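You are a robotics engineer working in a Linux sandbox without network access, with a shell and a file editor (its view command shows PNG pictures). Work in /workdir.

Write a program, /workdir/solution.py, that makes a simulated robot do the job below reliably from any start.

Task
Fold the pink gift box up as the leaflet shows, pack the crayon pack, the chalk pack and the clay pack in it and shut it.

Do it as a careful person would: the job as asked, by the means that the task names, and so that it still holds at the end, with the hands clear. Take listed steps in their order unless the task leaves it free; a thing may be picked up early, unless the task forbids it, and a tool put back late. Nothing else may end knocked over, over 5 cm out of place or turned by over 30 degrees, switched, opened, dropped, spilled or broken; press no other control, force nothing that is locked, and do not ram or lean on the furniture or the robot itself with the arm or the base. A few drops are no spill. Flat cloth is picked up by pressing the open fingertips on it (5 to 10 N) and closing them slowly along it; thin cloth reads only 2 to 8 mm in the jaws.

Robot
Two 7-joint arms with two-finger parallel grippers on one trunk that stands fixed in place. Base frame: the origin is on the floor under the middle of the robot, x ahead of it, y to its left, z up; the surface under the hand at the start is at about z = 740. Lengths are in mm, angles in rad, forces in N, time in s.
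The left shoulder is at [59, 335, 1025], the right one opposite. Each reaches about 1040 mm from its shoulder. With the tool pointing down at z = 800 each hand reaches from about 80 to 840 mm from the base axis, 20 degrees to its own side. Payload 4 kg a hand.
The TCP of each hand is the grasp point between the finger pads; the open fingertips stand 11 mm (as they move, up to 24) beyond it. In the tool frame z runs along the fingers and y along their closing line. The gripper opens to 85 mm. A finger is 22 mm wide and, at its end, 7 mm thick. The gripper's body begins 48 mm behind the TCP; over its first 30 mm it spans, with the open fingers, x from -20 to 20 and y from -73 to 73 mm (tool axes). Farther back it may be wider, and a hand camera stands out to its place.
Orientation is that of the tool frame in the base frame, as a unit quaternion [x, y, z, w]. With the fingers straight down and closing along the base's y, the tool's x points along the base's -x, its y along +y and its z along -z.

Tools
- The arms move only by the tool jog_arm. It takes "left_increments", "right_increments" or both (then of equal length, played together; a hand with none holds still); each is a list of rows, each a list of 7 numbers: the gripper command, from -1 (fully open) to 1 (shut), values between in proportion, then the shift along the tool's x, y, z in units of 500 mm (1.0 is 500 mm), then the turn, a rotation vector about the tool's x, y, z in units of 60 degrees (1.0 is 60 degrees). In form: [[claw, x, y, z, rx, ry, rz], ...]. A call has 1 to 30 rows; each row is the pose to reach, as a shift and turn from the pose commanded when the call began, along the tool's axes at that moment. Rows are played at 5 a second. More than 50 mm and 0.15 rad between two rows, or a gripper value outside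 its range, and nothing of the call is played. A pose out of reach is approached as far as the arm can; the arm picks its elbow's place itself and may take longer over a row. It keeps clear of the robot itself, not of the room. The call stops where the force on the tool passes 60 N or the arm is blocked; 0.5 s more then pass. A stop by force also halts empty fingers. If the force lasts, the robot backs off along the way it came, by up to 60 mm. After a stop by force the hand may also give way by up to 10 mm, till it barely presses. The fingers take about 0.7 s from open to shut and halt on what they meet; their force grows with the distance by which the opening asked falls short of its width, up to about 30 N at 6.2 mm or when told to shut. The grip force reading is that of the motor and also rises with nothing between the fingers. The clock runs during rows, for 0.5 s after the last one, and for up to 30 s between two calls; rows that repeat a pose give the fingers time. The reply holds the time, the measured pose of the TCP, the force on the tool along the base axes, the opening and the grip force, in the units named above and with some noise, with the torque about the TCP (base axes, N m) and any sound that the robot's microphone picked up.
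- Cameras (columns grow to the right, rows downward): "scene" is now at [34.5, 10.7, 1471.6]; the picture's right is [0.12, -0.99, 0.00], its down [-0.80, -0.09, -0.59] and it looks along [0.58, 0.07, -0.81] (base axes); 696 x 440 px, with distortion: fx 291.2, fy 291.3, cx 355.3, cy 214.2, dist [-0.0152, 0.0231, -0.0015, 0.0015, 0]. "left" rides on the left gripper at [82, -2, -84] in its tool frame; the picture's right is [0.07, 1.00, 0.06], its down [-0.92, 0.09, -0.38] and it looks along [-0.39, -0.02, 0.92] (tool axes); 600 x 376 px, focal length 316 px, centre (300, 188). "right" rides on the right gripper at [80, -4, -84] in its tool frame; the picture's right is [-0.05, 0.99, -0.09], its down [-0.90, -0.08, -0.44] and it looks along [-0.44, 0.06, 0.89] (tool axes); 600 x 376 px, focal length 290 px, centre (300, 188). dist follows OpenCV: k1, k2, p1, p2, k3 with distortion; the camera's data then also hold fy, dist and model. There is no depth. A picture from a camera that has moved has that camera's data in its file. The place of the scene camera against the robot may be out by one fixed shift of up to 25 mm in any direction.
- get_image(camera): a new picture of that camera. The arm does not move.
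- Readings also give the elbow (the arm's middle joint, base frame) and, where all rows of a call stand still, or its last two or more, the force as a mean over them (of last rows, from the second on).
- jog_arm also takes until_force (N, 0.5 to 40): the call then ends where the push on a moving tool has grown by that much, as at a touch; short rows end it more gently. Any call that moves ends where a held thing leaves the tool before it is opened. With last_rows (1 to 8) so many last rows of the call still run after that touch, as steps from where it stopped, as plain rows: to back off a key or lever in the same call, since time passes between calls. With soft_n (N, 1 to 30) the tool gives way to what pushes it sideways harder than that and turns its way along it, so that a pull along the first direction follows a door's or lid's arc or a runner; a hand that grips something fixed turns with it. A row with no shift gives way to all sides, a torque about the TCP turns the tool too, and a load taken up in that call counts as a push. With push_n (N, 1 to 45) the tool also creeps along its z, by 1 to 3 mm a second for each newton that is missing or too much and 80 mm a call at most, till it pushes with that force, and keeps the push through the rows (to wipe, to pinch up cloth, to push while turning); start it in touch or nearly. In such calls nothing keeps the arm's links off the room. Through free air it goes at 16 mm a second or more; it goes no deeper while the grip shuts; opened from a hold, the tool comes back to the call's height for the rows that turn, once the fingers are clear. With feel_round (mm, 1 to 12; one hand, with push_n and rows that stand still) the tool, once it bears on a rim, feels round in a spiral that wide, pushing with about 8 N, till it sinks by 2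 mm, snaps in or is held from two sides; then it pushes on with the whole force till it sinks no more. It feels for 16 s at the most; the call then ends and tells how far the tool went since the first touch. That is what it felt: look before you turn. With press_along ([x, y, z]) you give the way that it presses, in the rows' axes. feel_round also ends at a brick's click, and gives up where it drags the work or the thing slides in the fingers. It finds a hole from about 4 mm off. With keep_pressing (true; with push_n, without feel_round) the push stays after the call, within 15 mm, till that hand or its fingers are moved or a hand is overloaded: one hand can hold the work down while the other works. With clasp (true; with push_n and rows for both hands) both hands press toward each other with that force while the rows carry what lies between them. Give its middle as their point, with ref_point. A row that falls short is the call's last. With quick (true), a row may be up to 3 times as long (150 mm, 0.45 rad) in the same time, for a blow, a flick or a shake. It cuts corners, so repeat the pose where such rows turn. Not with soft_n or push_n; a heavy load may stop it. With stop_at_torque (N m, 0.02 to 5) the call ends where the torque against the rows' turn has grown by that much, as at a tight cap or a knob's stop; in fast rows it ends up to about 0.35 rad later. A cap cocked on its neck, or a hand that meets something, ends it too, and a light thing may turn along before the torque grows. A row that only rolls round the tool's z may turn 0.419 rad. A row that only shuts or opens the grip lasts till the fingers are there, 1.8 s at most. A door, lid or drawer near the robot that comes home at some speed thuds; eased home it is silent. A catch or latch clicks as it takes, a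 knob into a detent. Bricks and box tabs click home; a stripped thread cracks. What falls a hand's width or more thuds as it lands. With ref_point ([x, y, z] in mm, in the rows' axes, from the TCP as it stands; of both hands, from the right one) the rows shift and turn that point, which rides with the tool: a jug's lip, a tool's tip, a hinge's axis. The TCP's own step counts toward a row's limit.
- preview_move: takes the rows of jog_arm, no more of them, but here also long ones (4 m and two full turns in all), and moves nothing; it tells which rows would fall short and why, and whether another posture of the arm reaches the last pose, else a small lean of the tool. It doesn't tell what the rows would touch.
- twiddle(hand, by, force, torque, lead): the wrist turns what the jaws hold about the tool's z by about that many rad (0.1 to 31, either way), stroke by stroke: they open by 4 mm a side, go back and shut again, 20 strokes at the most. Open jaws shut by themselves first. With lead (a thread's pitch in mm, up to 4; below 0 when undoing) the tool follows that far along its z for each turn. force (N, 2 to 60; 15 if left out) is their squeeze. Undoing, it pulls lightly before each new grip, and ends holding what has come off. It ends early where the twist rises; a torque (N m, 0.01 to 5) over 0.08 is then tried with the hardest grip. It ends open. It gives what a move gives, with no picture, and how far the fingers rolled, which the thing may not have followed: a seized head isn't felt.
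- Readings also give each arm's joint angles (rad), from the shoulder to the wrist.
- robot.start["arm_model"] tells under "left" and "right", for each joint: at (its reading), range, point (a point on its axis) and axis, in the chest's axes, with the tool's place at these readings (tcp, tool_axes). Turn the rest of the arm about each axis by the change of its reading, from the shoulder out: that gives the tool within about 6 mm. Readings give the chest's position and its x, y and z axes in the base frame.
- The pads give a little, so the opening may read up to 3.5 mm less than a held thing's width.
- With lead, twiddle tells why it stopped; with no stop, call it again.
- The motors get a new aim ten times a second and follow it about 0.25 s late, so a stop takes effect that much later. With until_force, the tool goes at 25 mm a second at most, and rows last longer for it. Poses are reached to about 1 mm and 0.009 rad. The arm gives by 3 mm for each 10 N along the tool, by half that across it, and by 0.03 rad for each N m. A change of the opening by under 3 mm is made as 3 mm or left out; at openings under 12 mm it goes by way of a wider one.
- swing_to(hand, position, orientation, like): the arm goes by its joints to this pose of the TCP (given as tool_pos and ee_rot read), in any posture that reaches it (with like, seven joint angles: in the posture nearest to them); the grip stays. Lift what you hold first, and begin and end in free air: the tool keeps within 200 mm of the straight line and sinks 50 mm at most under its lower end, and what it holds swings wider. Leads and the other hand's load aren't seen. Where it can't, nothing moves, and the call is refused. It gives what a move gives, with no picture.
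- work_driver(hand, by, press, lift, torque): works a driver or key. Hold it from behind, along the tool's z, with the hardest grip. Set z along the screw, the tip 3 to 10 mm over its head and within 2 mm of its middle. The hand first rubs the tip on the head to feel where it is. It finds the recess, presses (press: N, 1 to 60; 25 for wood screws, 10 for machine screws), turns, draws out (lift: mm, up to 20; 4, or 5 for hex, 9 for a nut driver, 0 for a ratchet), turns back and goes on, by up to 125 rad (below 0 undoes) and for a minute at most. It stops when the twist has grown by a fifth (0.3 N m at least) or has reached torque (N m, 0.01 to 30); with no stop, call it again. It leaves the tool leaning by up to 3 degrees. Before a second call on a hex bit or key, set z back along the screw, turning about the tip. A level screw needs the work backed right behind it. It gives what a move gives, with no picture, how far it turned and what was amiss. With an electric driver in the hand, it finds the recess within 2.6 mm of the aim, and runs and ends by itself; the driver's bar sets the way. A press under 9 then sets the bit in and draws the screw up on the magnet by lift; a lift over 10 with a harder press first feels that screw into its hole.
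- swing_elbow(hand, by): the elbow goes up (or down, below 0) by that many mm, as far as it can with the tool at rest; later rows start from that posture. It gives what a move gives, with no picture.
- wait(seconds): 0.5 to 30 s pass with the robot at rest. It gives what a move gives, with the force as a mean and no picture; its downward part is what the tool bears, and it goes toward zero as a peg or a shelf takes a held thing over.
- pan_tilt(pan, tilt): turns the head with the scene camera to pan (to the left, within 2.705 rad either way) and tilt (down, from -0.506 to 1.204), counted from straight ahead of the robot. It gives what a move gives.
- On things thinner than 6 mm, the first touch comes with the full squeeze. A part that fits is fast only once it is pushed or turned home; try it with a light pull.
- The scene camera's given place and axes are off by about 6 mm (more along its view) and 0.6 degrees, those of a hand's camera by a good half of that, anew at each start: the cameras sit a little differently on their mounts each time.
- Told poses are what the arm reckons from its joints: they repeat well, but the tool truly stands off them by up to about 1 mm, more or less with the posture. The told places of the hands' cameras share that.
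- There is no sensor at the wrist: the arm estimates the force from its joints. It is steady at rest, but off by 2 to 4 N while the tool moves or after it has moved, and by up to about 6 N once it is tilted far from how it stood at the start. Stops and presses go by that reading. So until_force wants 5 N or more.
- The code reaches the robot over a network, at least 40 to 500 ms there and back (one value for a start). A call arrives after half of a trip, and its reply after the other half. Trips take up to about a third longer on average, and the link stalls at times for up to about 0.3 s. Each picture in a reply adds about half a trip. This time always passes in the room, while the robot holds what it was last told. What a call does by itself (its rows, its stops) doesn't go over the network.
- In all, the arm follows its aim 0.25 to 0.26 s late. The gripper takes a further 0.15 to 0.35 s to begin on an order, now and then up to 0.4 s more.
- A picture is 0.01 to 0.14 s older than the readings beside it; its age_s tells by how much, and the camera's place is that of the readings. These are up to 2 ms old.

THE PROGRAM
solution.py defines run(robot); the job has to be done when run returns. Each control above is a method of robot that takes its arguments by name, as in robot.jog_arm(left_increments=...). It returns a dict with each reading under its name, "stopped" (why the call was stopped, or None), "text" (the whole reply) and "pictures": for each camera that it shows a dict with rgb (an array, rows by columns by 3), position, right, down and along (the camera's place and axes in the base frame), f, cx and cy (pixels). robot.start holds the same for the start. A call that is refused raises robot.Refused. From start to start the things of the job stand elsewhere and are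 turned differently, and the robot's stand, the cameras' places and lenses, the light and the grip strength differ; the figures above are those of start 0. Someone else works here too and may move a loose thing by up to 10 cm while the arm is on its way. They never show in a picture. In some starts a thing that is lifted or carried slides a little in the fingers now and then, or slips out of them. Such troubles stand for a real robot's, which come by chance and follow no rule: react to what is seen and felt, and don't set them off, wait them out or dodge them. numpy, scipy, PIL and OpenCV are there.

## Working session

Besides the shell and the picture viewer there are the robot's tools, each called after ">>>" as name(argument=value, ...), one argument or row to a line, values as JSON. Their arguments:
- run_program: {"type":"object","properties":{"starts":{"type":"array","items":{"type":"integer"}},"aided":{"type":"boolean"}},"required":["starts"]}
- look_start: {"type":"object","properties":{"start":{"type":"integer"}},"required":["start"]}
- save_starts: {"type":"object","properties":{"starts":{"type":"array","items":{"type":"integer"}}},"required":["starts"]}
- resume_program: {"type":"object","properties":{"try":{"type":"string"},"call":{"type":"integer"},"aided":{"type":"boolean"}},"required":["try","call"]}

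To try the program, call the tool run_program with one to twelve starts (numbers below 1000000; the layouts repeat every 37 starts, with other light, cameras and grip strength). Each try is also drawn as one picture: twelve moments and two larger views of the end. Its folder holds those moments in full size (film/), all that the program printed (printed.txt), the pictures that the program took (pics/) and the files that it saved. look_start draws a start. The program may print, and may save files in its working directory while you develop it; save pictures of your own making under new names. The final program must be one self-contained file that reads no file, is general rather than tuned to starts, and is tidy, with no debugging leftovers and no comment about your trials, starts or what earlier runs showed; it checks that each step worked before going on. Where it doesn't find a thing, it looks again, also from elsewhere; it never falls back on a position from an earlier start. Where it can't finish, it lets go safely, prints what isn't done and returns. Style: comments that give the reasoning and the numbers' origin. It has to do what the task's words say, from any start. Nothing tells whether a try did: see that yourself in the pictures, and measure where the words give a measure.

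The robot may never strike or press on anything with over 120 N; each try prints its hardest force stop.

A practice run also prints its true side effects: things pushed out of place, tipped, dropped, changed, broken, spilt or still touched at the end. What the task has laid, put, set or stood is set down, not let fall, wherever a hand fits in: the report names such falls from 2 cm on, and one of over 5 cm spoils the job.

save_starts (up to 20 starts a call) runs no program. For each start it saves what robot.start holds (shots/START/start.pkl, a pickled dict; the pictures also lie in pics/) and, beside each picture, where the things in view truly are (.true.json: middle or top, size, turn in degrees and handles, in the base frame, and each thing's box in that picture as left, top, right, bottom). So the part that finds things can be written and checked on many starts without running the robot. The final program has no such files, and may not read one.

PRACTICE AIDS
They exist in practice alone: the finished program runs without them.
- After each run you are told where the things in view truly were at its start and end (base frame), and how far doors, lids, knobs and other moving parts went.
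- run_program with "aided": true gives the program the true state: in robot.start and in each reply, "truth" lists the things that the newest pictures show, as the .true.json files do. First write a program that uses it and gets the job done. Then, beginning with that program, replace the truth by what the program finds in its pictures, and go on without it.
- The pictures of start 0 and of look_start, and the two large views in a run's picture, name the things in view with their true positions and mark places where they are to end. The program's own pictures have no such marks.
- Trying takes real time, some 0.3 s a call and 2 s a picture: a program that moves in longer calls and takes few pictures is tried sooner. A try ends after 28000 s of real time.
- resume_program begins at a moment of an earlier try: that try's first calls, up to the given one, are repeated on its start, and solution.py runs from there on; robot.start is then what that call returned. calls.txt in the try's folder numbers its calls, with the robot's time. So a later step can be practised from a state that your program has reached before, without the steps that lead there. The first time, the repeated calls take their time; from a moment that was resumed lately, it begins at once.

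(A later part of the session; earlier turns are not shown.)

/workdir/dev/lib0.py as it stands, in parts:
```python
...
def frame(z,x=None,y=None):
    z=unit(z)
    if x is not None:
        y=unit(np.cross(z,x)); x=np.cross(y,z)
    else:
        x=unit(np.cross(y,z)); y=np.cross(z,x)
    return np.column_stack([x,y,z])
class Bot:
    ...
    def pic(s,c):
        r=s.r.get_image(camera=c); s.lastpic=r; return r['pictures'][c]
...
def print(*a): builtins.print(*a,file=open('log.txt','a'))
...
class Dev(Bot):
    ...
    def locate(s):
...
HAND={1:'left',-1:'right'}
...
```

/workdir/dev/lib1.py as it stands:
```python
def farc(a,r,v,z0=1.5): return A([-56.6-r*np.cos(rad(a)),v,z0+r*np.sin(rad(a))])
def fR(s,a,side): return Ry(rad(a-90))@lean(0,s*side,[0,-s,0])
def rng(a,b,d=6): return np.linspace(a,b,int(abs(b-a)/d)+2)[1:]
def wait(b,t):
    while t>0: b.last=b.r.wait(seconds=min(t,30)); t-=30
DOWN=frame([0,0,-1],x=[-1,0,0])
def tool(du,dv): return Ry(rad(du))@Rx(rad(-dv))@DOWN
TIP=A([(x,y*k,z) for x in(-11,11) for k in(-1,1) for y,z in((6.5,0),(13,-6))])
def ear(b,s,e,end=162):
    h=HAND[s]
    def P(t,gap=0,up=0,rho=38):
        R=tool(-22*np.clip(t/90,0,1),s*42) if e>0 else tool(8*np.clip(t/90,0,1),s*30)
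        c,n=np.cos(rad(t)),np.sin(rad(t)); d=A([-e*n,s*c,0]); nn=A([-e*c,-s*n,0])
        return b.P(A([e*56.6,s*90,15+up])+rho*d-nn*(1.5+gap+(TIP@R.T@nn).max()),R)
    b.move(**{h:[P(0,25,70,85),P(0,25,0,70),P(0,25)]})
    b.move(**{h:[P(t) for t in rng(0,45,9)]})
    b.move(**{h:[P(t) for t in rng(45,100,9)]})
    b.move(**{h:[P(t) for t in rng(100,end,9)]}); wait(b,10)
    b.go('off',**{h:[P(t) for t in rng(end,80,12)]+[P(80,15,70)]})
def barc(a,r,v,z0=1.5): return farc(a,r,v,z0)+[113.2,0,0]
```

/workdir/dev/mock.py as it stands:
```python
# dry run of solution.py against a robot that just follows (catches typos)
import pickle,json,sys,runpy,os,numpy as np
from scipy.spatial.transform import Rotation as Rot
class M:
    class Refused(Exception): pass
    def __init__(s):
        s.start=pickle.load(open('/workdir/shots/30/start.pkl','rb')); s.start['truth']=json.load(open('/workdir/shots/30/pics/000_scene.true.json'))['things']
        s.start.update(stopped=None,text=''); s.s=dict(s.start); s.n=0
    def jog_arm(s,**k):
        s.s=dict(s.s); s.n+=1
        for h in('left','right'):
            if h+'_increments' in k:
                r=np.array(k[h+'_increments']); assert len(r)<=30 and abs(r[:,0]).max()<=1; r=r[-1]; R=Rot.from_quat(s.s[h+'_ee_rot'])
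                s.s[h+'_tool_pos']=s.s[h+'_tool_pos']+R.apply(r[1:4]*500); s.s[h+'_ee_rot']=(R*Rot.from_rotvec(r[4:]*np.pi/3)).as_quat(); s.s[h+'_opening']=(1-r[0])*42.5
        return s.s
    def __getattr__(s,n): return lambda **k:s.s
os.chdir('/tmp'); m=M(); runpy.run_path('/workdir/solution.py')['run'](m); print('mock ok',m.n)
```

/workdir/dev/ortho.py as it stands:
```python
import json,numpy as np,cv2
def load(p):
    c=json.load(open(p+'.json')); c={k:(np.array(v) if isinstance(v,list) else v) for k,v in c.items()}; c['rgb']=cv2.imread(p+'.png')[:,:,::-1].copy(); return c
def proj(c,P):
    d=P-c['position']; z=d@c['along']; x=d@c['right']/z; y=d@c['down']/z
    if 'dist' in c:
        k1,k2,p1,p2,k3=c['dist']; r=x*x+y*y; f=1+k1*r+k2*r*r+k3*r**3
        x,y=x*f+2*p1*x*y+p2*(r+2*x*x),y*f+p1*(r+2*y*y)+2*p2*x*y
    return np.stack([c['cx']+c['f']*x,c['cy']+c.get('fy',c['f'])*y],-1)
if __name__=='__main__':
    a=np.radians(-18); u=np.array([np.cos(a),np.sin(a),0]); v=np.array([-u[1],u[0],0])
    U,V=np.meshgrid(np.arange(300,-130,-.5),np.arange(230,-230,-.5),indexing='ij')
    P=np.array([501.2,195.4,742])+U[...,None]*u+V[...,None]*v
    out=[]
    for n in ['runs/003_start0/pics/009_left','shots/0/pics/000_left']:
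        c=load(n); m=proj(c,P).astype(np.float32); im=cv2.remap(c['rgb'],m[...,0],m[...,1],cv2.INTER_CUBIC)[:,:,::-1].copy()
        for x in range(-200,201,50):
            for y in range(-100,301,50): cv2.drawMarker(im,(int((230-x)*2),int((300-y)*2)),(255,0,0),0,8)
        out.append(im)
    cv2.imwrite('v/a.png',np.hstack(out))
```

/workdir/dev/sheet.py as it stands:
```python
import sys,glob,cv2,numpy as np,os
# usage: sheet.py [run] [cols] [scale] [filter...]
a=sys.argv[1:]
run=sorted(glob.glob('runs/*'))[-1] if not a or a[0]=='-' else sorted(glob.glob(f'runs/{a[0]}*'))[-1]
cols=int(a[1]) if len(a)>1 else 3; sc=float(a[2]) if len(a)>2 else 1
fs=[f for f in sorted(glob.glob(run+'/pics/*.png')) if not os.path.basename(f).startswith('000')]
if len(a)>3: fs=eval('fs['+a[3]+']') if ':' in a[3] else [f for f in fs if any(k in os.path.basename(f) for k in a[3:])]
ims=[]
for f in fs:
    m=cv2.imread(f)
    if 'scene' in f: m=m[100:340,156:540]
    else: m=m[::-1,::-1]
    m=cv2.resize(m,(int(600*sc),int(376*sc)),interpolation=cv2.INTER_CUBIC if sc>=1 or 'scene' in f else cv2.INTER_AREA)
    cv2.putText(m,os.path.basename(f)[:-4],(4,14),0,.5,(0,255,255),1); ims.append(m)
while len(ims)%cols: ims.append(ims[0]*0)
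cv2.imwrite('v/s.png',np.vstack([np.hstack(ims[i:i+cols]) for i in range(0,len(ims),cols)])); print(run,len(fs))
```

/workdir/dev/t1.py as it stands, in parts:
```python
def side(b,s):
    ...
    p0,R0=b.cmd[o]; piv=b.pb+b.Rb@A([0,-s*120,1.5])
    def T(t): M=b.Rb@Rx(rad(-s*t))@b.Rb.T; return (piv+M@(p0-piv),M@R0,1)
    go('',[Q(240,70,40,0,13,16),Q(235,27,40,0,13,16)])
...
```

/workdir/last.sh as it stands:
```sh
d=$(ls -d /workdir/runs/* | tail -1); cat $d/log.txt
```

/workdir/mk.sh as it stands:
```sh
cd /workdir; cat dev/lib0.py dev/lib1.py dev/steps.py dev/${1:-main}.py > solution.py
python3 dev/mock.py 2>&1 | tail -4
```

```bash
cd /workdir && sh last.sh | cut -c1-230
```

```text
dn t=140.1 box[0, 0, 0] y-2 t0 F=91 B=82 rfe=96 lid=10 |l -55.4,23.6,14.8 F1,2,5 w2.7 |r 100.5,-198.6,56.7 F-1,-3,1 w0.0
tilt t=144.2 box[1, 0, 2] y-2 t0 F=91 B=82 rfe=95 lid=10 |l -55.1,22.7,6.9 F-1,1,23 w2.7 |r -0.3,-235.5,7.0 F-1,-2,3 w0.0
in t=145.6 box[1, 0, 2] y-2 t0 F=91 B=82 rfe=95 rbe=90 |l -55.1,22.7,6.9 F-1,1,23 w2.7 |r -0.3,-209.3,7.5 F-1,-3,1 w0.0
flat t=147.4 box[1, -1, 9] y-2 t4 F=90 RT=-3 RO=-7 B=82 rfe=95 rbe=90 |l -54.8,23.0,14.6 F1,-0,-2 w2.7 |r -0.2,-209.2,7.5 F-1,-2,2 w0.0
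up t=149.8 box[1, -1, 10] y-2 t4 F=90 rbe=90 rfe=95 B=82 |l -54.8,22.7,14.7 F1,-1,-2 w2.7 |r -0.3,-169.2,72.5 F-3,-1,2 w0.0
up t=152.2 box[1, -1, 10] y-2 t4 F=90 rbe=90 rfe=95 B=82 |l -54.8,22.8,14.8 F0,-0,-1 w2.7 |r -0.1,-102.9,97.6 F-1,-2,3 w0.0
open t=154.2 box[1, -1, 10] y-2 t4 F=90 rbe=90 rfe=95 B=82 |l -54.8,22.7,14.7 F1,-0,-1 w2.7 |r -0.1,-122.9,80.8 F1,1,4 w42.3
r1 t=156.0 box[1, -1, 10] y-2 t4 F=90 rbe=90 rfe=95 B=82 lid=10 |l -54.8,22.7,14.7 F1,0,-1 w2.7 |r 0.2,-99.5,82.7 F0,-1,2 w42.3
r1 t=157.8 box[1, -1, 10] y-2 t4 F=90 rfe=95 rbe=90 B=82 lid=10 |l -54.8,22.7,14.7 F1,-0,-1 w2.7 |r 0.3,-79.2,67.1 F-1,-1,3 w42.3
r2 t=159.2 box[1, -1, 10] y-2 t4 F=90 rfe=95 rbe=90 B=82 lid=10 |l -55.0,22.8,14.7 F0,0,-1 w2.7 |r 0.5,-77.0,52.3 F-1,-1,4 w42.3
r3 t=160.5 box[1, -1, 10] y-2 t4 F=90 rfe=95 rbe=90 B=82 lid=10 |l -54.8,22.7,14.8 F1,-0,-1 w2.7 |r 0.1,-76.5,42.7 F-3,-1,3 w42.3
r3 t=161.7 box[1, -1, 10] y-2 t4 rfe=95 F=90 rbe=90 B=82 lid=10 |l -54.8,22.7,14.8 F1,-0,-1 w2.7 |r 0.9,-75.6,34.4 F-2,0,4 w42.3
r3 t=162.9 box[1, -1, 10] y-2 t4 rfe=95 F=90 rbe=90 B=82 lid=10 |l -54.8,22.7,14.8 F1,-0,-1 w2.7 |r 0.9,-75.5,26.8 F-2,1,4 w42.3
r4 t=165.6 box[1, -1, 10] y-2 t4 rfe=95 F=90 rbe=90 B=82 lid=10 |l -54.8,22.8,14.7 F1,-0,-1 w2.7 |r 0.4,-86.9,26.6 F-1,1,2 w18.3
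r5 t=168.2 box[1, -1, 10] y-3 t3 rfe=88 F=90 rbe=89 B=82 |l -54.9,22.7,15.9 F0,0,3 w3.3 |r 0.0,-90.8,26.2 F-1,1,1 w3.9
down t=170.6 box[0, 0, 6] y-2 t1 rfe=90 rbe=90 F=90 B=82 |l -56.0,23.2,13.9 F1,0,-0 w2.7 |r -0.4,-90.2,16.9 F-1,0,5 w3.3
open t=172.4 box[1, 0, 5] y-2 t3 rfe=89 F=88 rbe=89 B=80 lid=10 |l -55.1,23.5,14.6 F2,1,0 w2.7 |r -0.6,-91.0,26.2 F-2,2,2 w30.0
```

```bash
cd /workdir && sed -i 's/Rx(rad(-s\*t))/Rx(rad(s*t))/' dev/t1.py && sh mk.sh t1
```

```text
mock ok 18
```

>>> resume_program(
  try="029_start30",
  call=41,
  aided=true,
)

```text
start 30: the program ran to its end; ended at 171 s after 18 calls; force stops 0; side effects: gift box front is still touched; gift box right inner is still touched; picture: runs/038_start30/film.png
truly, at the start (base frame, mm): pink gift box middle [450.0, 192.0, 745.0], turned -92.0 degrees; crayon pack middle [746.0, -181.0, 758.0], turned 84.0 degrees; pink gift box inside top [454.0, 192.0, 746.0], turned -92.0 degrees; chalk pack middle [667.0, -203.0, 761.0], turned -95.0 degrees; clay pack middle [593.0, -215.0, 759.0], turned -42.0 degrees; orange paint bottle middle [447.0, -338.0, 806.0], turned -78.0 degrees; gift board middle [678.0, -205.0, 746.0], turned 104.0 degrees; pink gift box front wall middle [365.0, 195.0, 745.0], turned to 0.0 degrees (shut 90.0, open 0.0); pink gift box right inner wall middle [443.0, 5.0, 745.0], turned to 0.0 degrees (shut 90.0, open 0.0); pink gift box right outer wall middle [446.0, 69.0, 745.0], turned to -0.0 degrees (shut 90.0, open 0.0); pink gift box back wall middle [536.0, 189.0, 745.0], turned to -0.0 degrees (shut 90.0, open 0.0); pink gift box right front ear middle [362.0, 80.0, 745.0], turned to -0.0 degrees (shut 90.0, open 0.0); pink gift box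 right wall top middle [444.0, 37.0, 745.0], turned to 0.0 degrees (shut 90.0, open 0.0); pink gift box left outer wall middle [455.0, 314.0, 745.0], turned to -0.0 degrees (shut 90.0, open 0.0); pink gift box left front ear middle [371.0, 310.0, 745.0], turned to -0.0 degrees (shut 90.0, open 0.0); pink gift box right back ear middle [530.0, 74.0, 745.0], turned to 0.0 degrees (shut 90.0, open 0.0)
truly, at the end (base frame, mm): pink gift box middle [453.0, 192.0, 745.0], turned -92.0 degrees; crayon pack middle [746.0, -181.0, 758.0], turned 84.0 degrees; pink gift box inside top [457.0, 192.0, 746.0], turned -92.0 degrees; chalk pack middle [667.0, -203.0, 761.0], turned -95.0 degrees; clay pack middle [593.0, -215.0, 759.0], turned -42.0 degrees; pink gift box right wall top middle [449.0, 101.0, 803.0], turned to 80.0 degrees (shut 90.0, open 0.0); pink gift box right inner wall middle [450.0, 115.0, 778.0], turned to 78.1 degrees (shut 90.0, open 0.0); pink gift box right outer wall middle [449.0, 98.0, 774.0], turned to 88.4 degrees (shut 90.0, open 0.0); pink gift box front wall middle [397.0, 195.0, 773.0], turned to 91.1 degrees (shut 90.0, open 0.0); pink gift box right front ear middle [418.0, 103.0, 772.0], turned to 89.5 degrees (shut 90.0, open 0.0); pink gift box right back ear middle [484.0, 101.0, 775.0], turned to 89.2 degrees (shut 90.0, open 0.0); pink gift box left front ear middle [402.0, 309.0, 772.0], turned to -1.0 degrees (shut 90.0, open 0.0); pink gift box right lid wing middle [509.0, 87.0, 858.0], turned to 0.1 degrees (shut 90.0, open 0.0); pink gift box back wall middle [513.0, 190.0, 774.0], turned to 83.2 degrees (shut 90.0, open 0.0); pink gift box lid middle [514.0, 190.0, 857.0], turned to 9.5 degrees (shut 90.0, open 0.0); pink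 gift box left back ear middle [518.0, 304.0, 772.0], turned to 0.1 degrees (shut 90.0, open 0.0)
truly, parts that move: pink gift box front wall turns from 90 (shut) to 0 (open) degrees: 0 at the start, 0 to 91.3 on the way, 91.1 at the end; pink gift box right inner wall turns from 90 (shut) to 0 (open) degrees: 0 at the start, 0 to 86.6 on the way, 78.1 at the end; pink gift box right outer wall turns from 90 (shut) to 0 (open) degrees: -0 at the start, -0 to 90.6 on the way, 88.4 at the end; pink gift box back wall turns from 90 (shut) to 0 (open) degrees: -0 at the start, -0 to 84.3 on the way, 83.2 at the end; pink gift box right front ear turns from 90 (shut) to 0 (open) degrees: -0 at the start, -0 to 95.5 on the way, 89.5 at the end; pink gift box right wall top turns from 90 (shut) to 0 (open) degrees: 0 at the start, 0 to 90.4 on the way, 80 at the end; pink gift box left outer wall turns from 90 (shut) to 0 (open) degrees: -0 at the start, -0 to 2.4 on the way, 0.8 at the end; pink gift box left front ear turns from 90 (shut) to 0 (open) degrees: -0 at the start, -1 to -0 on the way, -1 at the end
```

```bash
cd /workdir && sh last.sh | cut -c1-230
```

```text
dn t=140.1 box[0, 0, 0] y-2 t0 F=91 B=82 rfe=96 lid=10 |l -55.4,23.6,14.8 F1,2,5 w2.7 |r 100.5,-198.6,56.7 F-1,-3,1 w0.0
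tilt t=144.2 box[0, 1, 18] y-2 t7 F=91 B=82 rfe=96 LT=3 lid=10 |l -55.7,26.7,29.5 F2,-2,0 w2.7 |r -0.1,-235.4,6.8 F-2,-2,4 w0.0
in t=145.6 box[0, 1, 18] y-2 t7 F=91 B=82 rfe=95 LT=3 lid=10 |l -55.5,26.8,29.2 F2,-2,0 w2.7 |r 0.6,-208.8,7.9 F-1,-3,2 w0.0
flat t=147.5 box[0, 0, 2] y-2 t0 F=91 RI=4 RT=5 RO=9 B=82 rfe=95 rbe=90 |l -55.6,23.2,16.1 F1,1,5 w3.3 |r 0.2,-209.2,7.9 F-1,-4,1 w0.0
up t=149.8 box[0, 0, 2] y-2 t0 RI=8 F=91 RT=9 RO=43 rbe=90 rfe=95 B=82 |l -55.6,23.1,16.1 F1,1,5 w3.3 |r -0.7,-169.6,72.6 F-2,-2,0 w0.0
up t=152.0 box[0, 0, 2] y-2 t0 RI=6 F=91 RT=7 RO=84 rbe=90 rfe=95 B=82 lid=10 |l -55.6,23.1,16.2 F1,0,4 w3.3 |r -0.1,-103.3,97.4 F-0,-3,2 w0.0
open t=154.1 box[0, 0, 2] y-2 t0 F=91 RI=5 RT=5 RO=86 rbe=90 rfe=95 B=82 |l -55.6,23.1,16.2 F1,1,4 w3.3 |r 0.2,-123.1,80.8 F-2,-0,4 w42.0
r1 t=155.7 box[0, 0, 2] y-2 t0 RI=13 F=91 RT=16 RO=91 rbe=92 rfe=95 B=82 lid=10 |l -55.6,23.1,16.2 F1,1,4 w3.3 |r 0.5,-99.9,84.0 F-2,-2,5 w42.0
r1 t=157.3 box[0, 0, 2] y-2 t0 RT=54 RI=13 F=91 RO=91 rbe=92 rfe=95 lid=10 B=82 |l -55.6,23.1,16.2 F1,1,5 w3.3 |r 0.2,-79.5,66.9 F-1,-2,4 w42.0
r2 t=158.8 box[0, 0, 2] y-2 t0 RT=72 RI=15 F=91 RO=91 rfe=95 rbe=92 lid=10 B=82 |l -55.6,23.1,16.2 F1,1,5 w3.3 |r 0.1,-77.0,54.7 F-3,0,8 w42.3
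r3 t=160.0 box[0, 0, 2] y-2 t0 RT=80 RI=28 RO=91 F=91 rfe=95 rbe=93 B=83 lid=10 |l -55.6,23.2,16.2 F1,1,5 w3.3 |r 0.1,-76.2,44.4 F-3,-2,7 w42.3
r3 t=161.2 box[0, 0, 2] y-2 t0 RT=86 RI=36 RO=90 F=91 rfe=95 rbe=93 B=83 lid=10 |l -55.6,23.2,16.2 F1,0,4 w3.3 |r -0.4,-74.7,35.9 F-0,-3,5 w42.3
r3 t=162.5 box[0, 0, 2] y-2 t0 RI=45 RT=90 RO=90 F=91 rfe=95 rbe=91 B=84 lid=10 |l -55.6,23.1,16.1 F1,0,5 w3.3 |r -0.7,-75.5,27.9 F-2,-0,6 w42.3
r4 t=165.6 box[0, -1, 2] y-2 t0 RT=90 RI=73 RO=89 F=91 rfe=90 rbe=90 B=84 lid=10 |l -55.5,22.6,15.9 F1,-1,5 w2.7 |r -0.2,-86.7,26.5 F-2,6,-0 w19.2
r5 t=167.5 box[0, -2, 2] y-2 t0 RT=84 RI=83 RO=89 F=91 rfe=90 rbe=89 B=83 lid=10 |l -55.5,22.0,16.1 F2,-2,4 w2.7 |r -0.3,-88.3,26.7 F-3,5,2 w17.7
down t=169.1 box[0, -2, 2] y-2 t0 RT=81 RI=87 RO=89 F=91 rfe=90 rbe=89 B=83 lid=10 |l -55.5,22.0,16.1 F2,-2,4 w2.7 |r -0.2,-88.6,26.8 F-7,1,17 w16.8
open t=171.0 box[0, -2, 2] y-2 t0 RT=80 RI=78 RO=88 F=91 rfe=90 rbe=89 B=83 lid=10 |l -55.5,22.0,16.1 F2,-2,4 w2.7 |r -0.1,-89.7,27.0 F-0,2,3 w30.0
```

```bash
cd /workdir
tail -12 runs/038_start30/calls.txt
cat > dev/t2.py <<'E'
def run(robot):
    b=Dev(robot); b.locate(); b.pb[2]=743.2; s=-1
    p,R=b.cmd['left']; b.go('dn',left=[(p-[0,0,4],R,1)])
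    h=HAND[s]; w=42
    def P(v,z,t,w=w,f=1,U=0): return b.P([U,s*v,z],tool(0,s*t),w,(0,f*s*w/2,0))
    go=lambda tag,W,**k:b.go(tag,**{h:W},**k)
    go('low',[P(95.5,6,0)],step=4)
    go('c24',[P(95.5,6,0,x) for x in(36,36,30,30,24,24,24)])
    go('c18',[P(95.5,6,0,18)]*3)
    go('c12',[P(95.5,6,0,12.2)]*3)
    go('c0',[P(90,6,0,0,0)]*4)
    go('o12',[P(95.5,6,0,12.2)]*3)
    go('o16',[P(95.5,6,0,16)]*3)
    go('open',[P(90,6,0,30,0)]*5)
E
sh mk.sh t2
```

```text
48 152.0 s jog_arm
49 154.1 s jog_arm
50 155.7 s jog_arm
51 157.3 s jog_arm
52 158.8 s jog_arm
53 160.0 s jog_arm
54 161.2 s jog_arm
55 162.5 s jog_arm
56 165.6 s jog_arm
57 167.5 s jog_arm
58 169.1 s jog_arm
59 171.0 s jog_arm
mock ok 12
```

>>> resume_program(
  try="038_start30",
  call=55,
  aided=true,
)

```text
start 30: the program ran to its end; ended at 181 s after 10 calls; force stops 0; side effects: gift box front is still touched; picture: runs/039_start30/film.png
truly, at the start (base frame, mm): pink gift box middle [450.0, 192.0, 745.0], turned -92.0 degrees; crayon pack middle [746.0, -181.0, 758.0], turned 84.0 degrees; pink gift box inside top [454.0, 192.0, 746.0], turned -92.0 degrees; chalk pack middle [667.0, -203.0, 761.0], turned -95.0 degrees; clay pack middle [593.0, -215.0, 759.0], turned -42.0 degrees; orange paint bottle middle [447.0, -338.0, 806.0], turned -78.0 degrees; gift board middle [678.0, -205.0, 746.0], turned 104.0 degrees; pink gift box front wall middle [365.0, 195.0, 745.0], turned to 0.0 degrees (shut 90.0, open 0.0); pink gift box right inner wall middle [443.0, 5.0, 745.0], turned to 0.0 degrees (shut 90.0, open 0.0); pink gift box right outer wall middle [446.0, 69.0, 745.0], turned to -0.0 degrees (shut 90.0, open 0.0); pink gift box back wall middle [536.0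, 189.0, 745.0], turned to -0.0 degrees (shut 90.0, open 0.0); pink gift box right front ear middle [362.0, 80.0, 745.0], turned to -0.0 degrees (shut 90.0, open 0.0); pink gift box right wall top middle [444.0, 37.0, 745.0], turned to 0.0 degrees (shut 90.0, open 0.0); pink gift box left outer wall middle [455.0, 314.0, 745.0], turned to -0.0 degrees (shut 90.0, open 0.0); pink gift box left front ear middle [371.0, 310.0, 745.0], turned to -0.0 degrees (shut 90.0, open 0.0); pink gift box right back ear middle [530.0, 74.0, 745.0], turned to 0.0 degrees (shut 90.0, open 0.0)
truly, at the end (base frame, mm): pink gift box middle [454.0, 193.0, 745.0], turned -92.0 degrees; crayon pack middle [746.0, -181.0, 758.0], turned 84.0 degrees; pink gift box inside top [458.0, 193.0, 746.0], turned -92.0 degrees; chalk pack middle [667.0, -203.0, 761.0], turned -95.0 degrees; clay pack middle [593.0, -215.0, 759.0], turned -42.0 degrees; pink gift box right outer wall middle [450.0, 99.0, 774.0], turned to 89.7 degrees (shut 90.0, open 0.0); pink gift box right inner wall middle [451.0, 106.0, 776.0], turned to 103.8 degrees (shut 90.0, open 0.0); pink gift box right wall top middle [451.0, 103.0, 804.0], turned to 75.3 degrees (shut 90.0, open 0.0); pink gift box right front ear middle [420.0, 104.0, 772.0], turned to 89.5 degrees (shut 90.0, open 0.0); pink gift box right back ear middle [486.0, 101.0, 775.0], turned to 89.6 degrees (shut 90.0, open 0.0); pink gift box front wall middle [398.0, 195.0, 773.0], turned to 91.3 degrees (shut 90.0, open 0.0); pink gift box left front ear middle [402.0, 310.0, 772.0], turned to -1.0 degrees (shut 90.0, open 0.0); pink gift box right lid wing middle [511.0, 87.0, 858.0], turned to 0.1 degrees (shut 90.0, open 0.0); pink gift box back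 wall middle [514.0, 191.0, 774.0], turned to 83.1 degrees (shut 90.0, open 0.0); pink gift box lid middle [515.0, 191.0, 857.0], turned to 9.4 degrees (shut 90.0, open 0.0); pink gift box left back ear middle [518.0, 305.0, 772.0], turned to 0.1 degrees (shut 90.0, open 0.0)
truly, parts that move: pink gift box front wall turns from 90 (shut) to 0 (open) degrees: 0 at the start, 0 to 91.3 on the way, 91.3 at the end; pink gift box right inner wall turns from 90 (shut) to 0 (open) degrees: 0 at the start, 0 to 110.1 on the way, 103.8 at the end; pink gift box right outer wall turns from 90 (shut) to 0 (open) degrees: -0 at the start, -0 to 90.6 on the way, 89.7 at the end; pink gift box back wall turns from 90 (shut) to 0 (open) degrees: -0 at the start, -0 to 84.9 on the way, 83.1 at the end; pink gift box right front ear turns from 90 (shut) to 0 (open) degrees: -0 at the start, -0 to 95.5 on the way, 89.5 at the end; pink gift box right wall top turns from 90 (shut) to 0 (open) degrees: 0 at the start, 0 to 93.2 on the way, 75.3 at the end; pink gift box left outer wall turns from 90 (shut) to 0 (open) degrees: -0 at the start, -0 to 2.4 on the way, 0.8 at the end; pink gift box left front ear turns from 90 (shut) to 0 (open) degrees: -0 at the start, -1 to -0 on the way, -1 at the end
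```

```bash
cd /workdir && sh last.sh | cut -c1-230
```

```text
dn t=163.5 box[0, 0, 2] y-2 t0 RI=44 RT=91 RO=89 F=91 rfe=95 rbe=89 B=84 lid=10 |l -55.6,23.2,15.7 F-0,1,16 w3.3 |r -0.4,-75.6,28.2 F-2,-0,5 w42.3
low t=165.6 box[0, 0, 2] y-2 t0 RI=51 RO=90 RT=93 rfe=94 rbe=91 F=91 B=85 lid=10 |l -55.6,23.3,15.7 F0,1,16 w3.3 |r 0.7,-74.2,7.1 F-3,0,8 w43.2
  STOP stopped in row 7 (right hand): the held thing left the tool; the commanded pose is now the measured one
c24 t=170.8 box[1, 0, 2] y-2 t0 RI=82 RO=89 RT=83 rfe=90 rbe=89 F=91 B=83 lid=9 |l -55.2,23.3,15.6 F1,1,10 w2.7 |r -0.1,-83.4,6.0 F-2,2,2 w24.9
c18 t=172.2 box[1, -1, 2] y-2 t0 RI=92 RO=89 RT=78 rfe=90 rbe=89 F=91 B=83 lid=9 |l -55.3,22.8,15.6 F1,-0,10 w2.7 |r -0.3,-86.0,6.3 F-2,6,2 w19.5
c12 t=173.7 box[1, -1, 2] y-2 t0 RI=109 RO=90 RT=70 rfe=90 rbe=90 F=91 B=83 |l -54.9,22.3,16.0 F2,-0,10 w2.7 |r 0.1,-90.0,6.9 F-5,1,4 w11.1
c0 t=175.7 box[1, -1, 2] y-2 t0 RO=90 RI=110 RT=70 rfe=90 rbe=90 F=91 B=83 |l -54.9,22.2,15.9 F2,-0,10 w2.7 |r 0.2,-91.1,6.7 F-3,1,4 w9.3
o12 t=177.1 box[1, -1, 2] y-2 t0 RI=105 RO=90 RT=74 rfe=90 rbe=90 F=91 B=83 |l -54.9,22.2,15.9 F2,-0,10 w2.7 |r 0.0,-90.4,5.8 F-3,2,3 w12.3
o16 t=178.6 box[1, -1, 2] y-2 t0 RI=104 RO=90 RT=75 rfe=90 rbe=90 F=91 B=83 |l -54.9,22.2,15.9 F2,-0,10 w2.7 |r 0.4,-88.4,6.5 F-1,-0,3 w16.5
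open t=180.4 box[1, -1, 2] y-2 t0 RO=90 RI=104 RT=75 rfe=90 rbe=90 F=91 B=83 |l -54.9,22.2,15.9 F2,-0,10 w2.7 |r 0.3,-90.8,6.3 F-3,0,2 w30.3
```

```bash
cd /workdir
tail -1 runs/039_start30/calls.txt
cat > dev/t3.py <<'E'
def run(robot):
    b=Dev(robot); b.locate(); b.pb[2]=743.2; s=-1
    h=HAND[s]; w=42
    def P(v,z,t,w=w,f=1,U=0): return b.P([U,s*v,z],tool(0,s*t),w,(0,f*s*w/2,0))
    go=lambda tag,W,**k:b.go(tag,**{h:W},**k)
    go('',[P(90,75,0,30,0)]+[P(90,75,0,0,0)]*4+[P(90,66,0,0,0)])
    for z in (59,56,53,50,47): go('p',[P(90,z,0,0,0)],step=3)
    go('up',[P(90,75,0,0,0)])
    R=tool(0,15)
    go('',[b.P([0,-40,75],frame([0,-.5,-1],x=[-1,0,0]),85)]*4); b.pic('right'); b.pic('left')
E
sh mk.sh t3
```

```text
65 180.4 s jog_arm
mock ok 8
```

>>> resume_program(
  try="039_start30",
  call=65,
  aided=true,
)

```text
start 30: the program ran to its end; ended at 193 s after 10 calls; force stops 0; side effects: gift box front is still touched; gift box flap is still touched; picture: runs/040_start30/film.png
truly, at the start (base frame, mm): pink gift box middle [450.0, 192.0, 745.0], turned -92.0 degrees; crayon pack middle [746.0, -181.0, 758.0], turned 84.0 degrees; pink gift box inside top [454.0, 192.0, 746.0], turned -92.0 degrees; chalk pack middle [667.0, -203.0, 761.0], turned -95.0 degrees; clay pack middle [593.0, -215.0, 759.0], turned -42.0 degrees; orange paint bottle middle [447.0, -338.0, 806.0], turned -78.0 degrees; gift board middle [678.0, -205.0, 746.0], turned 104.0 degrees; pink gift box front wall middle [365.0, 195.0, 745.0], turned to 0.0 degrees (shut 90.0, open 0.0); pink gift box right inner wall middle [443.0, 5.0, 745.0], turned to 0.0 degrees (shut 90.0, open 0.0); pink gift box right outer wall middle [446.0, 69.0, 745.0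], turned to -0.0 degrees (shut 90.0, open 0.0); pink gift box back wall middle [536.0, 189.0, 745.0], turned to -0.0 degrees (shut 90.0, open 0.0); pink gift box right front ear middle [362.0, 80.0, 745.0], turned to -0.0 degrees (shut 90.0, open 0.0); pink gift box right wall top middle [444.0, 37.0, 745.0], turned to 0.0 degrees (shut 90.0, open 0.0); pink gift box left outer wall middle [455.0, 314.0, 745.0], turned to -0.0 degrees (shut 90.0, open 0.0); pink gift box left front ear middle [371.0, 310.0, 745.0], turned to -0.0 degrees (shut 90.0, open 0.0); pink gift box right back ear middle [530.0, 74.0, 745.0], turned to 0.0 degrees (shut 90.0, open 0.0)
truly, at the end (base frame, mm): pink gift box middle [454.0, 193.0, 745.0], turned -92.0 degrees; crayon pack middle [746.0, -181.0, 758.0], turned 84.0 degrees; pink gift box inside top [458.0, 193.0, 746.0], turned -92.0 degrees; chalk pack middle [667.0, -203.0, 761.0], turned -95.0 degrees; clay pack middle [593.0, -215.0, 759.0], turned -42.0 degrees; pink gift box front wall middle [398.0, 195.0, 773.0], turned to 91.1 degrees (shut 90.0, open 0.0); pink gift box right wall top middle [450.0, 103.0, 803.0], turned to 87.2 degrees (shut 90.0, open 0.0); pink gift box right inner wall middle [451.0, 107.0, 774.0], turned to 92.0 degrees (shut 90.0, open 0.0); pink gift box lid middle [511.0, 191.0, 857.0], turned to 5.7 degrees (shut 90.0, open 0.0); pink gift box left front ear middle [402.0, 310.0, 772.0], turned to -1.0 degrees (shut 90.0, open 0.0); pink gift box right outer wall middle [450.0, 99.0, 774.0], turned to 89.5 degrees (shut 90.0, open 0.0); pink gift box right front ear middle [419.0, 104.0, 772.0], turned to 89.5 degrees (shut 90.0, open 0.0); pink gift box back wall middle [512.0, 191.0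, 774.0], turned to 86.9 degrees (shut 90.0, open 0.0); pink gift box right lid wing middle [507.0, 88.0, 858.0], turned to 0.1 degrees (shut 90.0, open 0.0); pink gift box tuck flap middle [508.0, 191.0, 938.0], turned to -0.6 degrees (shut 90.0, open 0.0); pink gift box left back ear middle [516.0, 306.0, 772.0], turned to 0.1 degrees (shut 90.0, open 0.0)
truly, parts that move: pink gift box front wall turns from 90 (shut) to 0 (open) degrees: 0 at the start, 0 to 91.3 on the way, 91.1 at the end; pink gift box right inner wall turns from 90 (shut) to 0 (open) degrees: 0 at the start, 0 to 110.1 on the way, 92 at the end; pink gift box right outer wall turns from 90 (shut) to 0 (open) degrees: -0 at the start, -0 to 90.5 on the way, 89.5 at the end; pink gift box back wall turns from 90 (shut) to 0 (open) degrees: -0 at the start, -0 to 86.9 on the way, 86.9 at the end; pink gift box right front ear turns from 90 (shut) to 0 (open) degrees: -0 at the start, -0 to 95.4 on the way, 89.5 at the end; pink gift box right wall top turns from 90 (shut) to 0 (open) degrees: 0 at the start, 0 to 93.2 on the way, 87.2 at the end; pink gift box left outer wall turns from 90 (shut) to 0 (open) degrees: -0 at the start, -0 to 0.8 on the way, 0.8 at the end; pink gift box left front ear turns from 90 (shut) to 0 (open) degrees: -0 at the start, -1 to -0 on the way, -1 at the end
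```

```bash
cd /workdir && sh last.sh | cut -c1-230; python3 dev/sheet.py - 2 1
```

```text
p t=184.9 box[0, 0, 2] y-2 t0 RT=79 F=91 RI=100 RO=90 rfe=90 lid=9 B=83 |l -55.2,23.3,15.5 F2,-0,10 w2.7 |r -0.1,-90.1,61.4 F0,-0,7 w0.0
p t=185.9 box[0, 0, 2] y-2 t0 RT=80 F=91 RI=99 RO=90 rfe=90 lid=9 B=83 |l -55.2,23.3,15.5 F2,-0,10 w2.7 |r -0.0,-89.7,61.1 F-0,-1,11 w0.0 heard: click, click
p t=187.0 box[0, 0, 2] y-2 t0 RT=80 F=91 RI=99 RO=90 rfe=90 lid=7 B=86 |l -55.2,23.3,15.5 F2,-0,9 w2.7 |r -0.0,-89.0,61.2 F-2,-3,16 w0.0
p t=188.0 box[0, 0, 2] y-2 t0 RT=84 F=91 RI=95 RO=90 rfe=90 lid=7 B=86 |l -55.2,23.3,15.5 F2,-0,9 w2.7 |r -0.0,-88.9,60.8 F-3,-4,20 w0.0
p t=189.1 box[0, 0, 2] y-2 t0 RT=87 F=91 RI=93 RO=90 rfe=90 lid=7 B=86 |l -55.2,23.3,15.5 F2,-0,9 w2.7 |r 0.1,-88.8,60.4 F-3,-6,23 w0.0
up t=190.1 box[0, 0, 2] y-2 t0 F=91 RT=87 RI=92 RO=90 rfe=90 lid=6 B=86 |l -55.2,23.3,15.5 F2,0,10 w2.7 |r -0.4,-90.1,75.2 F-3,-1,1 w0.0
runs/040_start30 2
```

View /workdir/v/s.png

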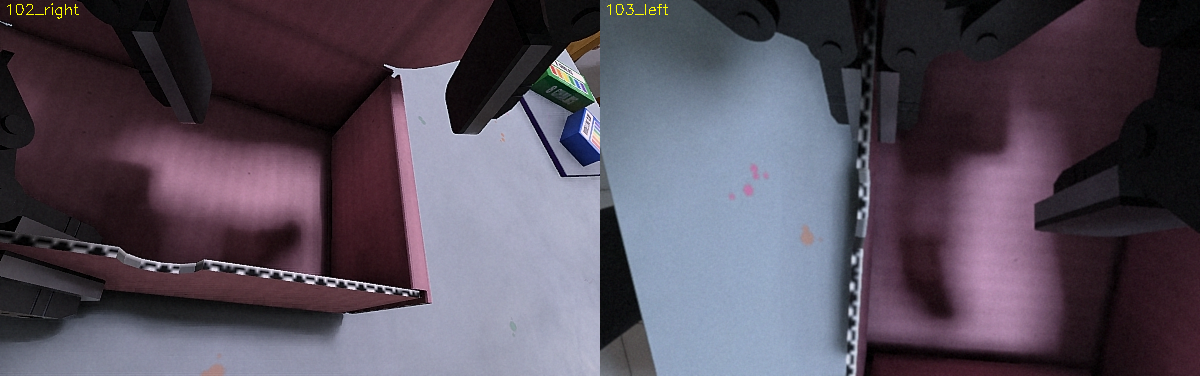

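```bash
cd /workdir
cat dev/maps.py | head -40; ls v
```

```text
import sys; sys.path.insert(0,'dev')
from ortho import *
X,Y=np.meshgrid(np.arange(1150,0,-4.),np.arange(900,-600,-4.),indexing='ij')
out=[]
for s in map(int,sys.argv[1:]):
    z=json.load(open(f'shots/{s}/pics/000_scene.true.json'))['things'][0]['foot_top_z'][0]
    c=load(f'shots/{s}/pics/000_scene'); m=proj(c,np.stack([X,Y,X*0+z],-1)).astype(np.float32)
    im=cv2.remap(c['rgb'],m[...,0],m[...,1],cv2.INTER_LINEAR)[:,:,::-1].copy()
    for y in(335,-335): cv2.circle(im,(int((900-y)/4),int((1150-59)/4)),61,(0,0,255),1)
    cv2.circle(im,(int((900+335)/4),int((1150-59)/4)),183,(0,0,255),1)
    cv2.drawMarker(im,(int((900-130)/4),int((1150-470)/4)),(255,0,0),0,8)
    cv2.putText(im,str(s),(5,20),0,.7,(0,255,255),2); out.append(im)
while len(out)%5: out.append(out[0]*0)
cv2.imwrite('v/a.png',np.vstack([np.hstack(out[i:i+5]) for i in range(0,len(out),5)]))
a.png
b.png
s.png
```

```bash
cd /workdir && python3 dev/maps.py 0 1 2 3 4 5 6 7 8 9 10 11 12 13 14 15 16 17 18 19 && python3 -c "
import cv2
i=cv2.imread('v/a.png');cv2.imwrite('v/a.png',cv2.resize(i,None,fx=.85,fy=.85,interpolation=cv2.INTER_AREA))"; cat dev/ortho.py | head -30; python3 - <<'E'
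import pickle
d=pickle.load(open('/workdir/shots/30/start.pkl','rb'))
print(d.keys()); print(d['arm_model']); print({k:(v if k!='rgb' else v.shape) for k,v in d['pictures']['scene'].items()})
E
```

```text
import json,numpy as np,cv2
def load(p):
    c=json.load(open(p+'.json')); c={k:(np.array(v) if isinstance(v,list) else v) for k,v in c.items()}; c['rgb']=cv2.imread(p+'.png')[:,:,::-1].copy(); return c
def proj(c,P):
    d=P-c['position']; z=d@c['along']; x=d@c['right']/z; y=d@c['down']/z
    if 'dist' in c:
        k1,k2,p1,p2,k3=c['dist']; r=x*x+y*y; f=1+k1*r+k2*r*r+k3*r**3
        x,y=x*f+2*p1*x*y+p2*(r+2*x*x),y*f+p1*(r+2*y*y)+2*p2*x*y
    return np.stack([c['cx']+c['f']*x,c['cy']+c.get('fy',c['f'])*y],-1)
if __name__=='__main__':
    a=np.radians(-18); u=np.array([np.cos(a),np.sin(a),0]); v=np.array([-u[1],u[0],0])
    U,V=np.meshgrid(np.arange(300,-130,-.5),np.arange(230,-230,-.5),indexing='ij')
    P=np.array([501.2,195.4,742])+U[...,None]*u+V[...,None]*v
    out=[]
    for n in ['runs/003_start0/pics/009_left','shots/0/pics/000_left']:
        c=load(n); m=proj(c,P).astype(np.float32); im=cv2.remap(c['rgb'],m[...,0],m[...,1],cv2.INTER_CUBIC)[:,:,::-1].copy()
        for x in range(-200,201,50):
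            for y in range(-100,301,50): cv2.drawMarker(im,(int((230-x)*2),int((300-y)*2)),(255,0,0),0,8)
        out.append(im)
    cv2.imwrite('v/a.png',np.hstack(out))
dict_keys(['stopped', 'text', 'time_s', 'left_tool_pos', 'left_ee_rot', 'left_contact_force', 'left_wrist_torque', 'left_opening', 'left_grasp_force', 'left_joint angles', 'left_elbow', 'right_tool_pos', 'right_ee_rot', 'right_contact_force', 'right_wrist_torque', 'right_opening', 'right_grasp_force', 'right_joint angles', 'right_elbow', 'chest position', 'chest axes', 'head pan, tilt', 'pictures', 'arm_model'])
{'left': {'at': [-0.06458, 0.26512, -0.60319, 1.54741, 0.15062, 1.37514, 2.59112], 'range': [[-3.05433, 3.05433], [-2.19911, 2.19911], [-3.05433, 3.05433], [0.03491, 2.53073], [-3.05433, 3.05433], [-2.04204, 2.04204], [-3.05433, 3.05433]], 'point': [[60.0, 330.0, -128.4], [59.7, 335.4, 0.0], [114.3, 345.3, 203.0], [166.1, 343.4, 407.0], [337.1, 230.7, 367.7], [425.5, 176.1, 347.3], [425.5, 175.6, 179.8]], 'axis': [[0.0, 0.0, -1.0], [-0.0645, 0.9979, 0.0], [0.2615, 0.0169, 0.9651], [0.4932, 0.8571, -0.1486], [0.8356, -0.5143, -0.1931], [0.524, 0.8517, -0.0015], [0.0004, -0.002, -1.0]], 'slides': [False, False, False, False, False, False, False], 'tcp': [425.6, 175.3, 37.8], 'tool_axes': [[-1.0, 0.001, -0.0004], [0.001, 1.0, -0.002], [0.0004, -0.002, -1.0]]}, 'right': {'at': [-0.31364, 0.56252, -0.91054, 1.54968, 0.45867, 1.25611, 2.4754], 'range': [[-3.05433, 3.05433], [-2.19911, 2.19911], [-3.05433, 3.05433], [0.03491, 2.53073], [-3.05433, 3.05433], [-2.04204, 2.04204], [-3.05433, 3.05433]], 'point': [[60.0, -330.0, -128.4], [58.3, -335.1, 0.0], [163.1, -375.8, 178.0], [267.0, -405.4, 358.6], [420.0, -277.9, 296.9], [499.1, -215.5, 264.1], [499.0, -215.3, 96.7]], 'axis': [[0.0, 0.0, 1.0], [0.3086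, 0.9512, 0.0], [-0.5073, 0.1646, -0.8459], [-0.4463, 0.7896, 0.4212], [-0.7478, -0.5876, 0.3091], [-0.6178, 0.7863, 0.0001], [-0.0003, -0.0003, 1.0]], 'slides': [False, False, False, False, False, False, False], 'tcp': [499.1, -215.3, -45.4], 'tool_axes': [[-1.0, 0.0002, -0.0003], [0.0002, 1.0, 0.0003], [0.0003, 0.0003, -1.0]]}}
{'position': array([  36.3,    2.1, 1473. ]), 'right': array([ 0.0229, -0.9997,  0.    ]), 'down': array([-0.8007, -0.0183, -0.5987]), 'along': array([ 0.5986,  0.0137, -0.801 ]), 'f': 310.3, 'cx': 362.1, 'cy': 220.7, 'fy': 310.8, 'dist': array([-0.0238, -0.0042,  0.0011,  0.0006,  0.    ]), 'model': 'radial', 'age_s': 0.034, 'rgb': (440, 696, 3)}
```

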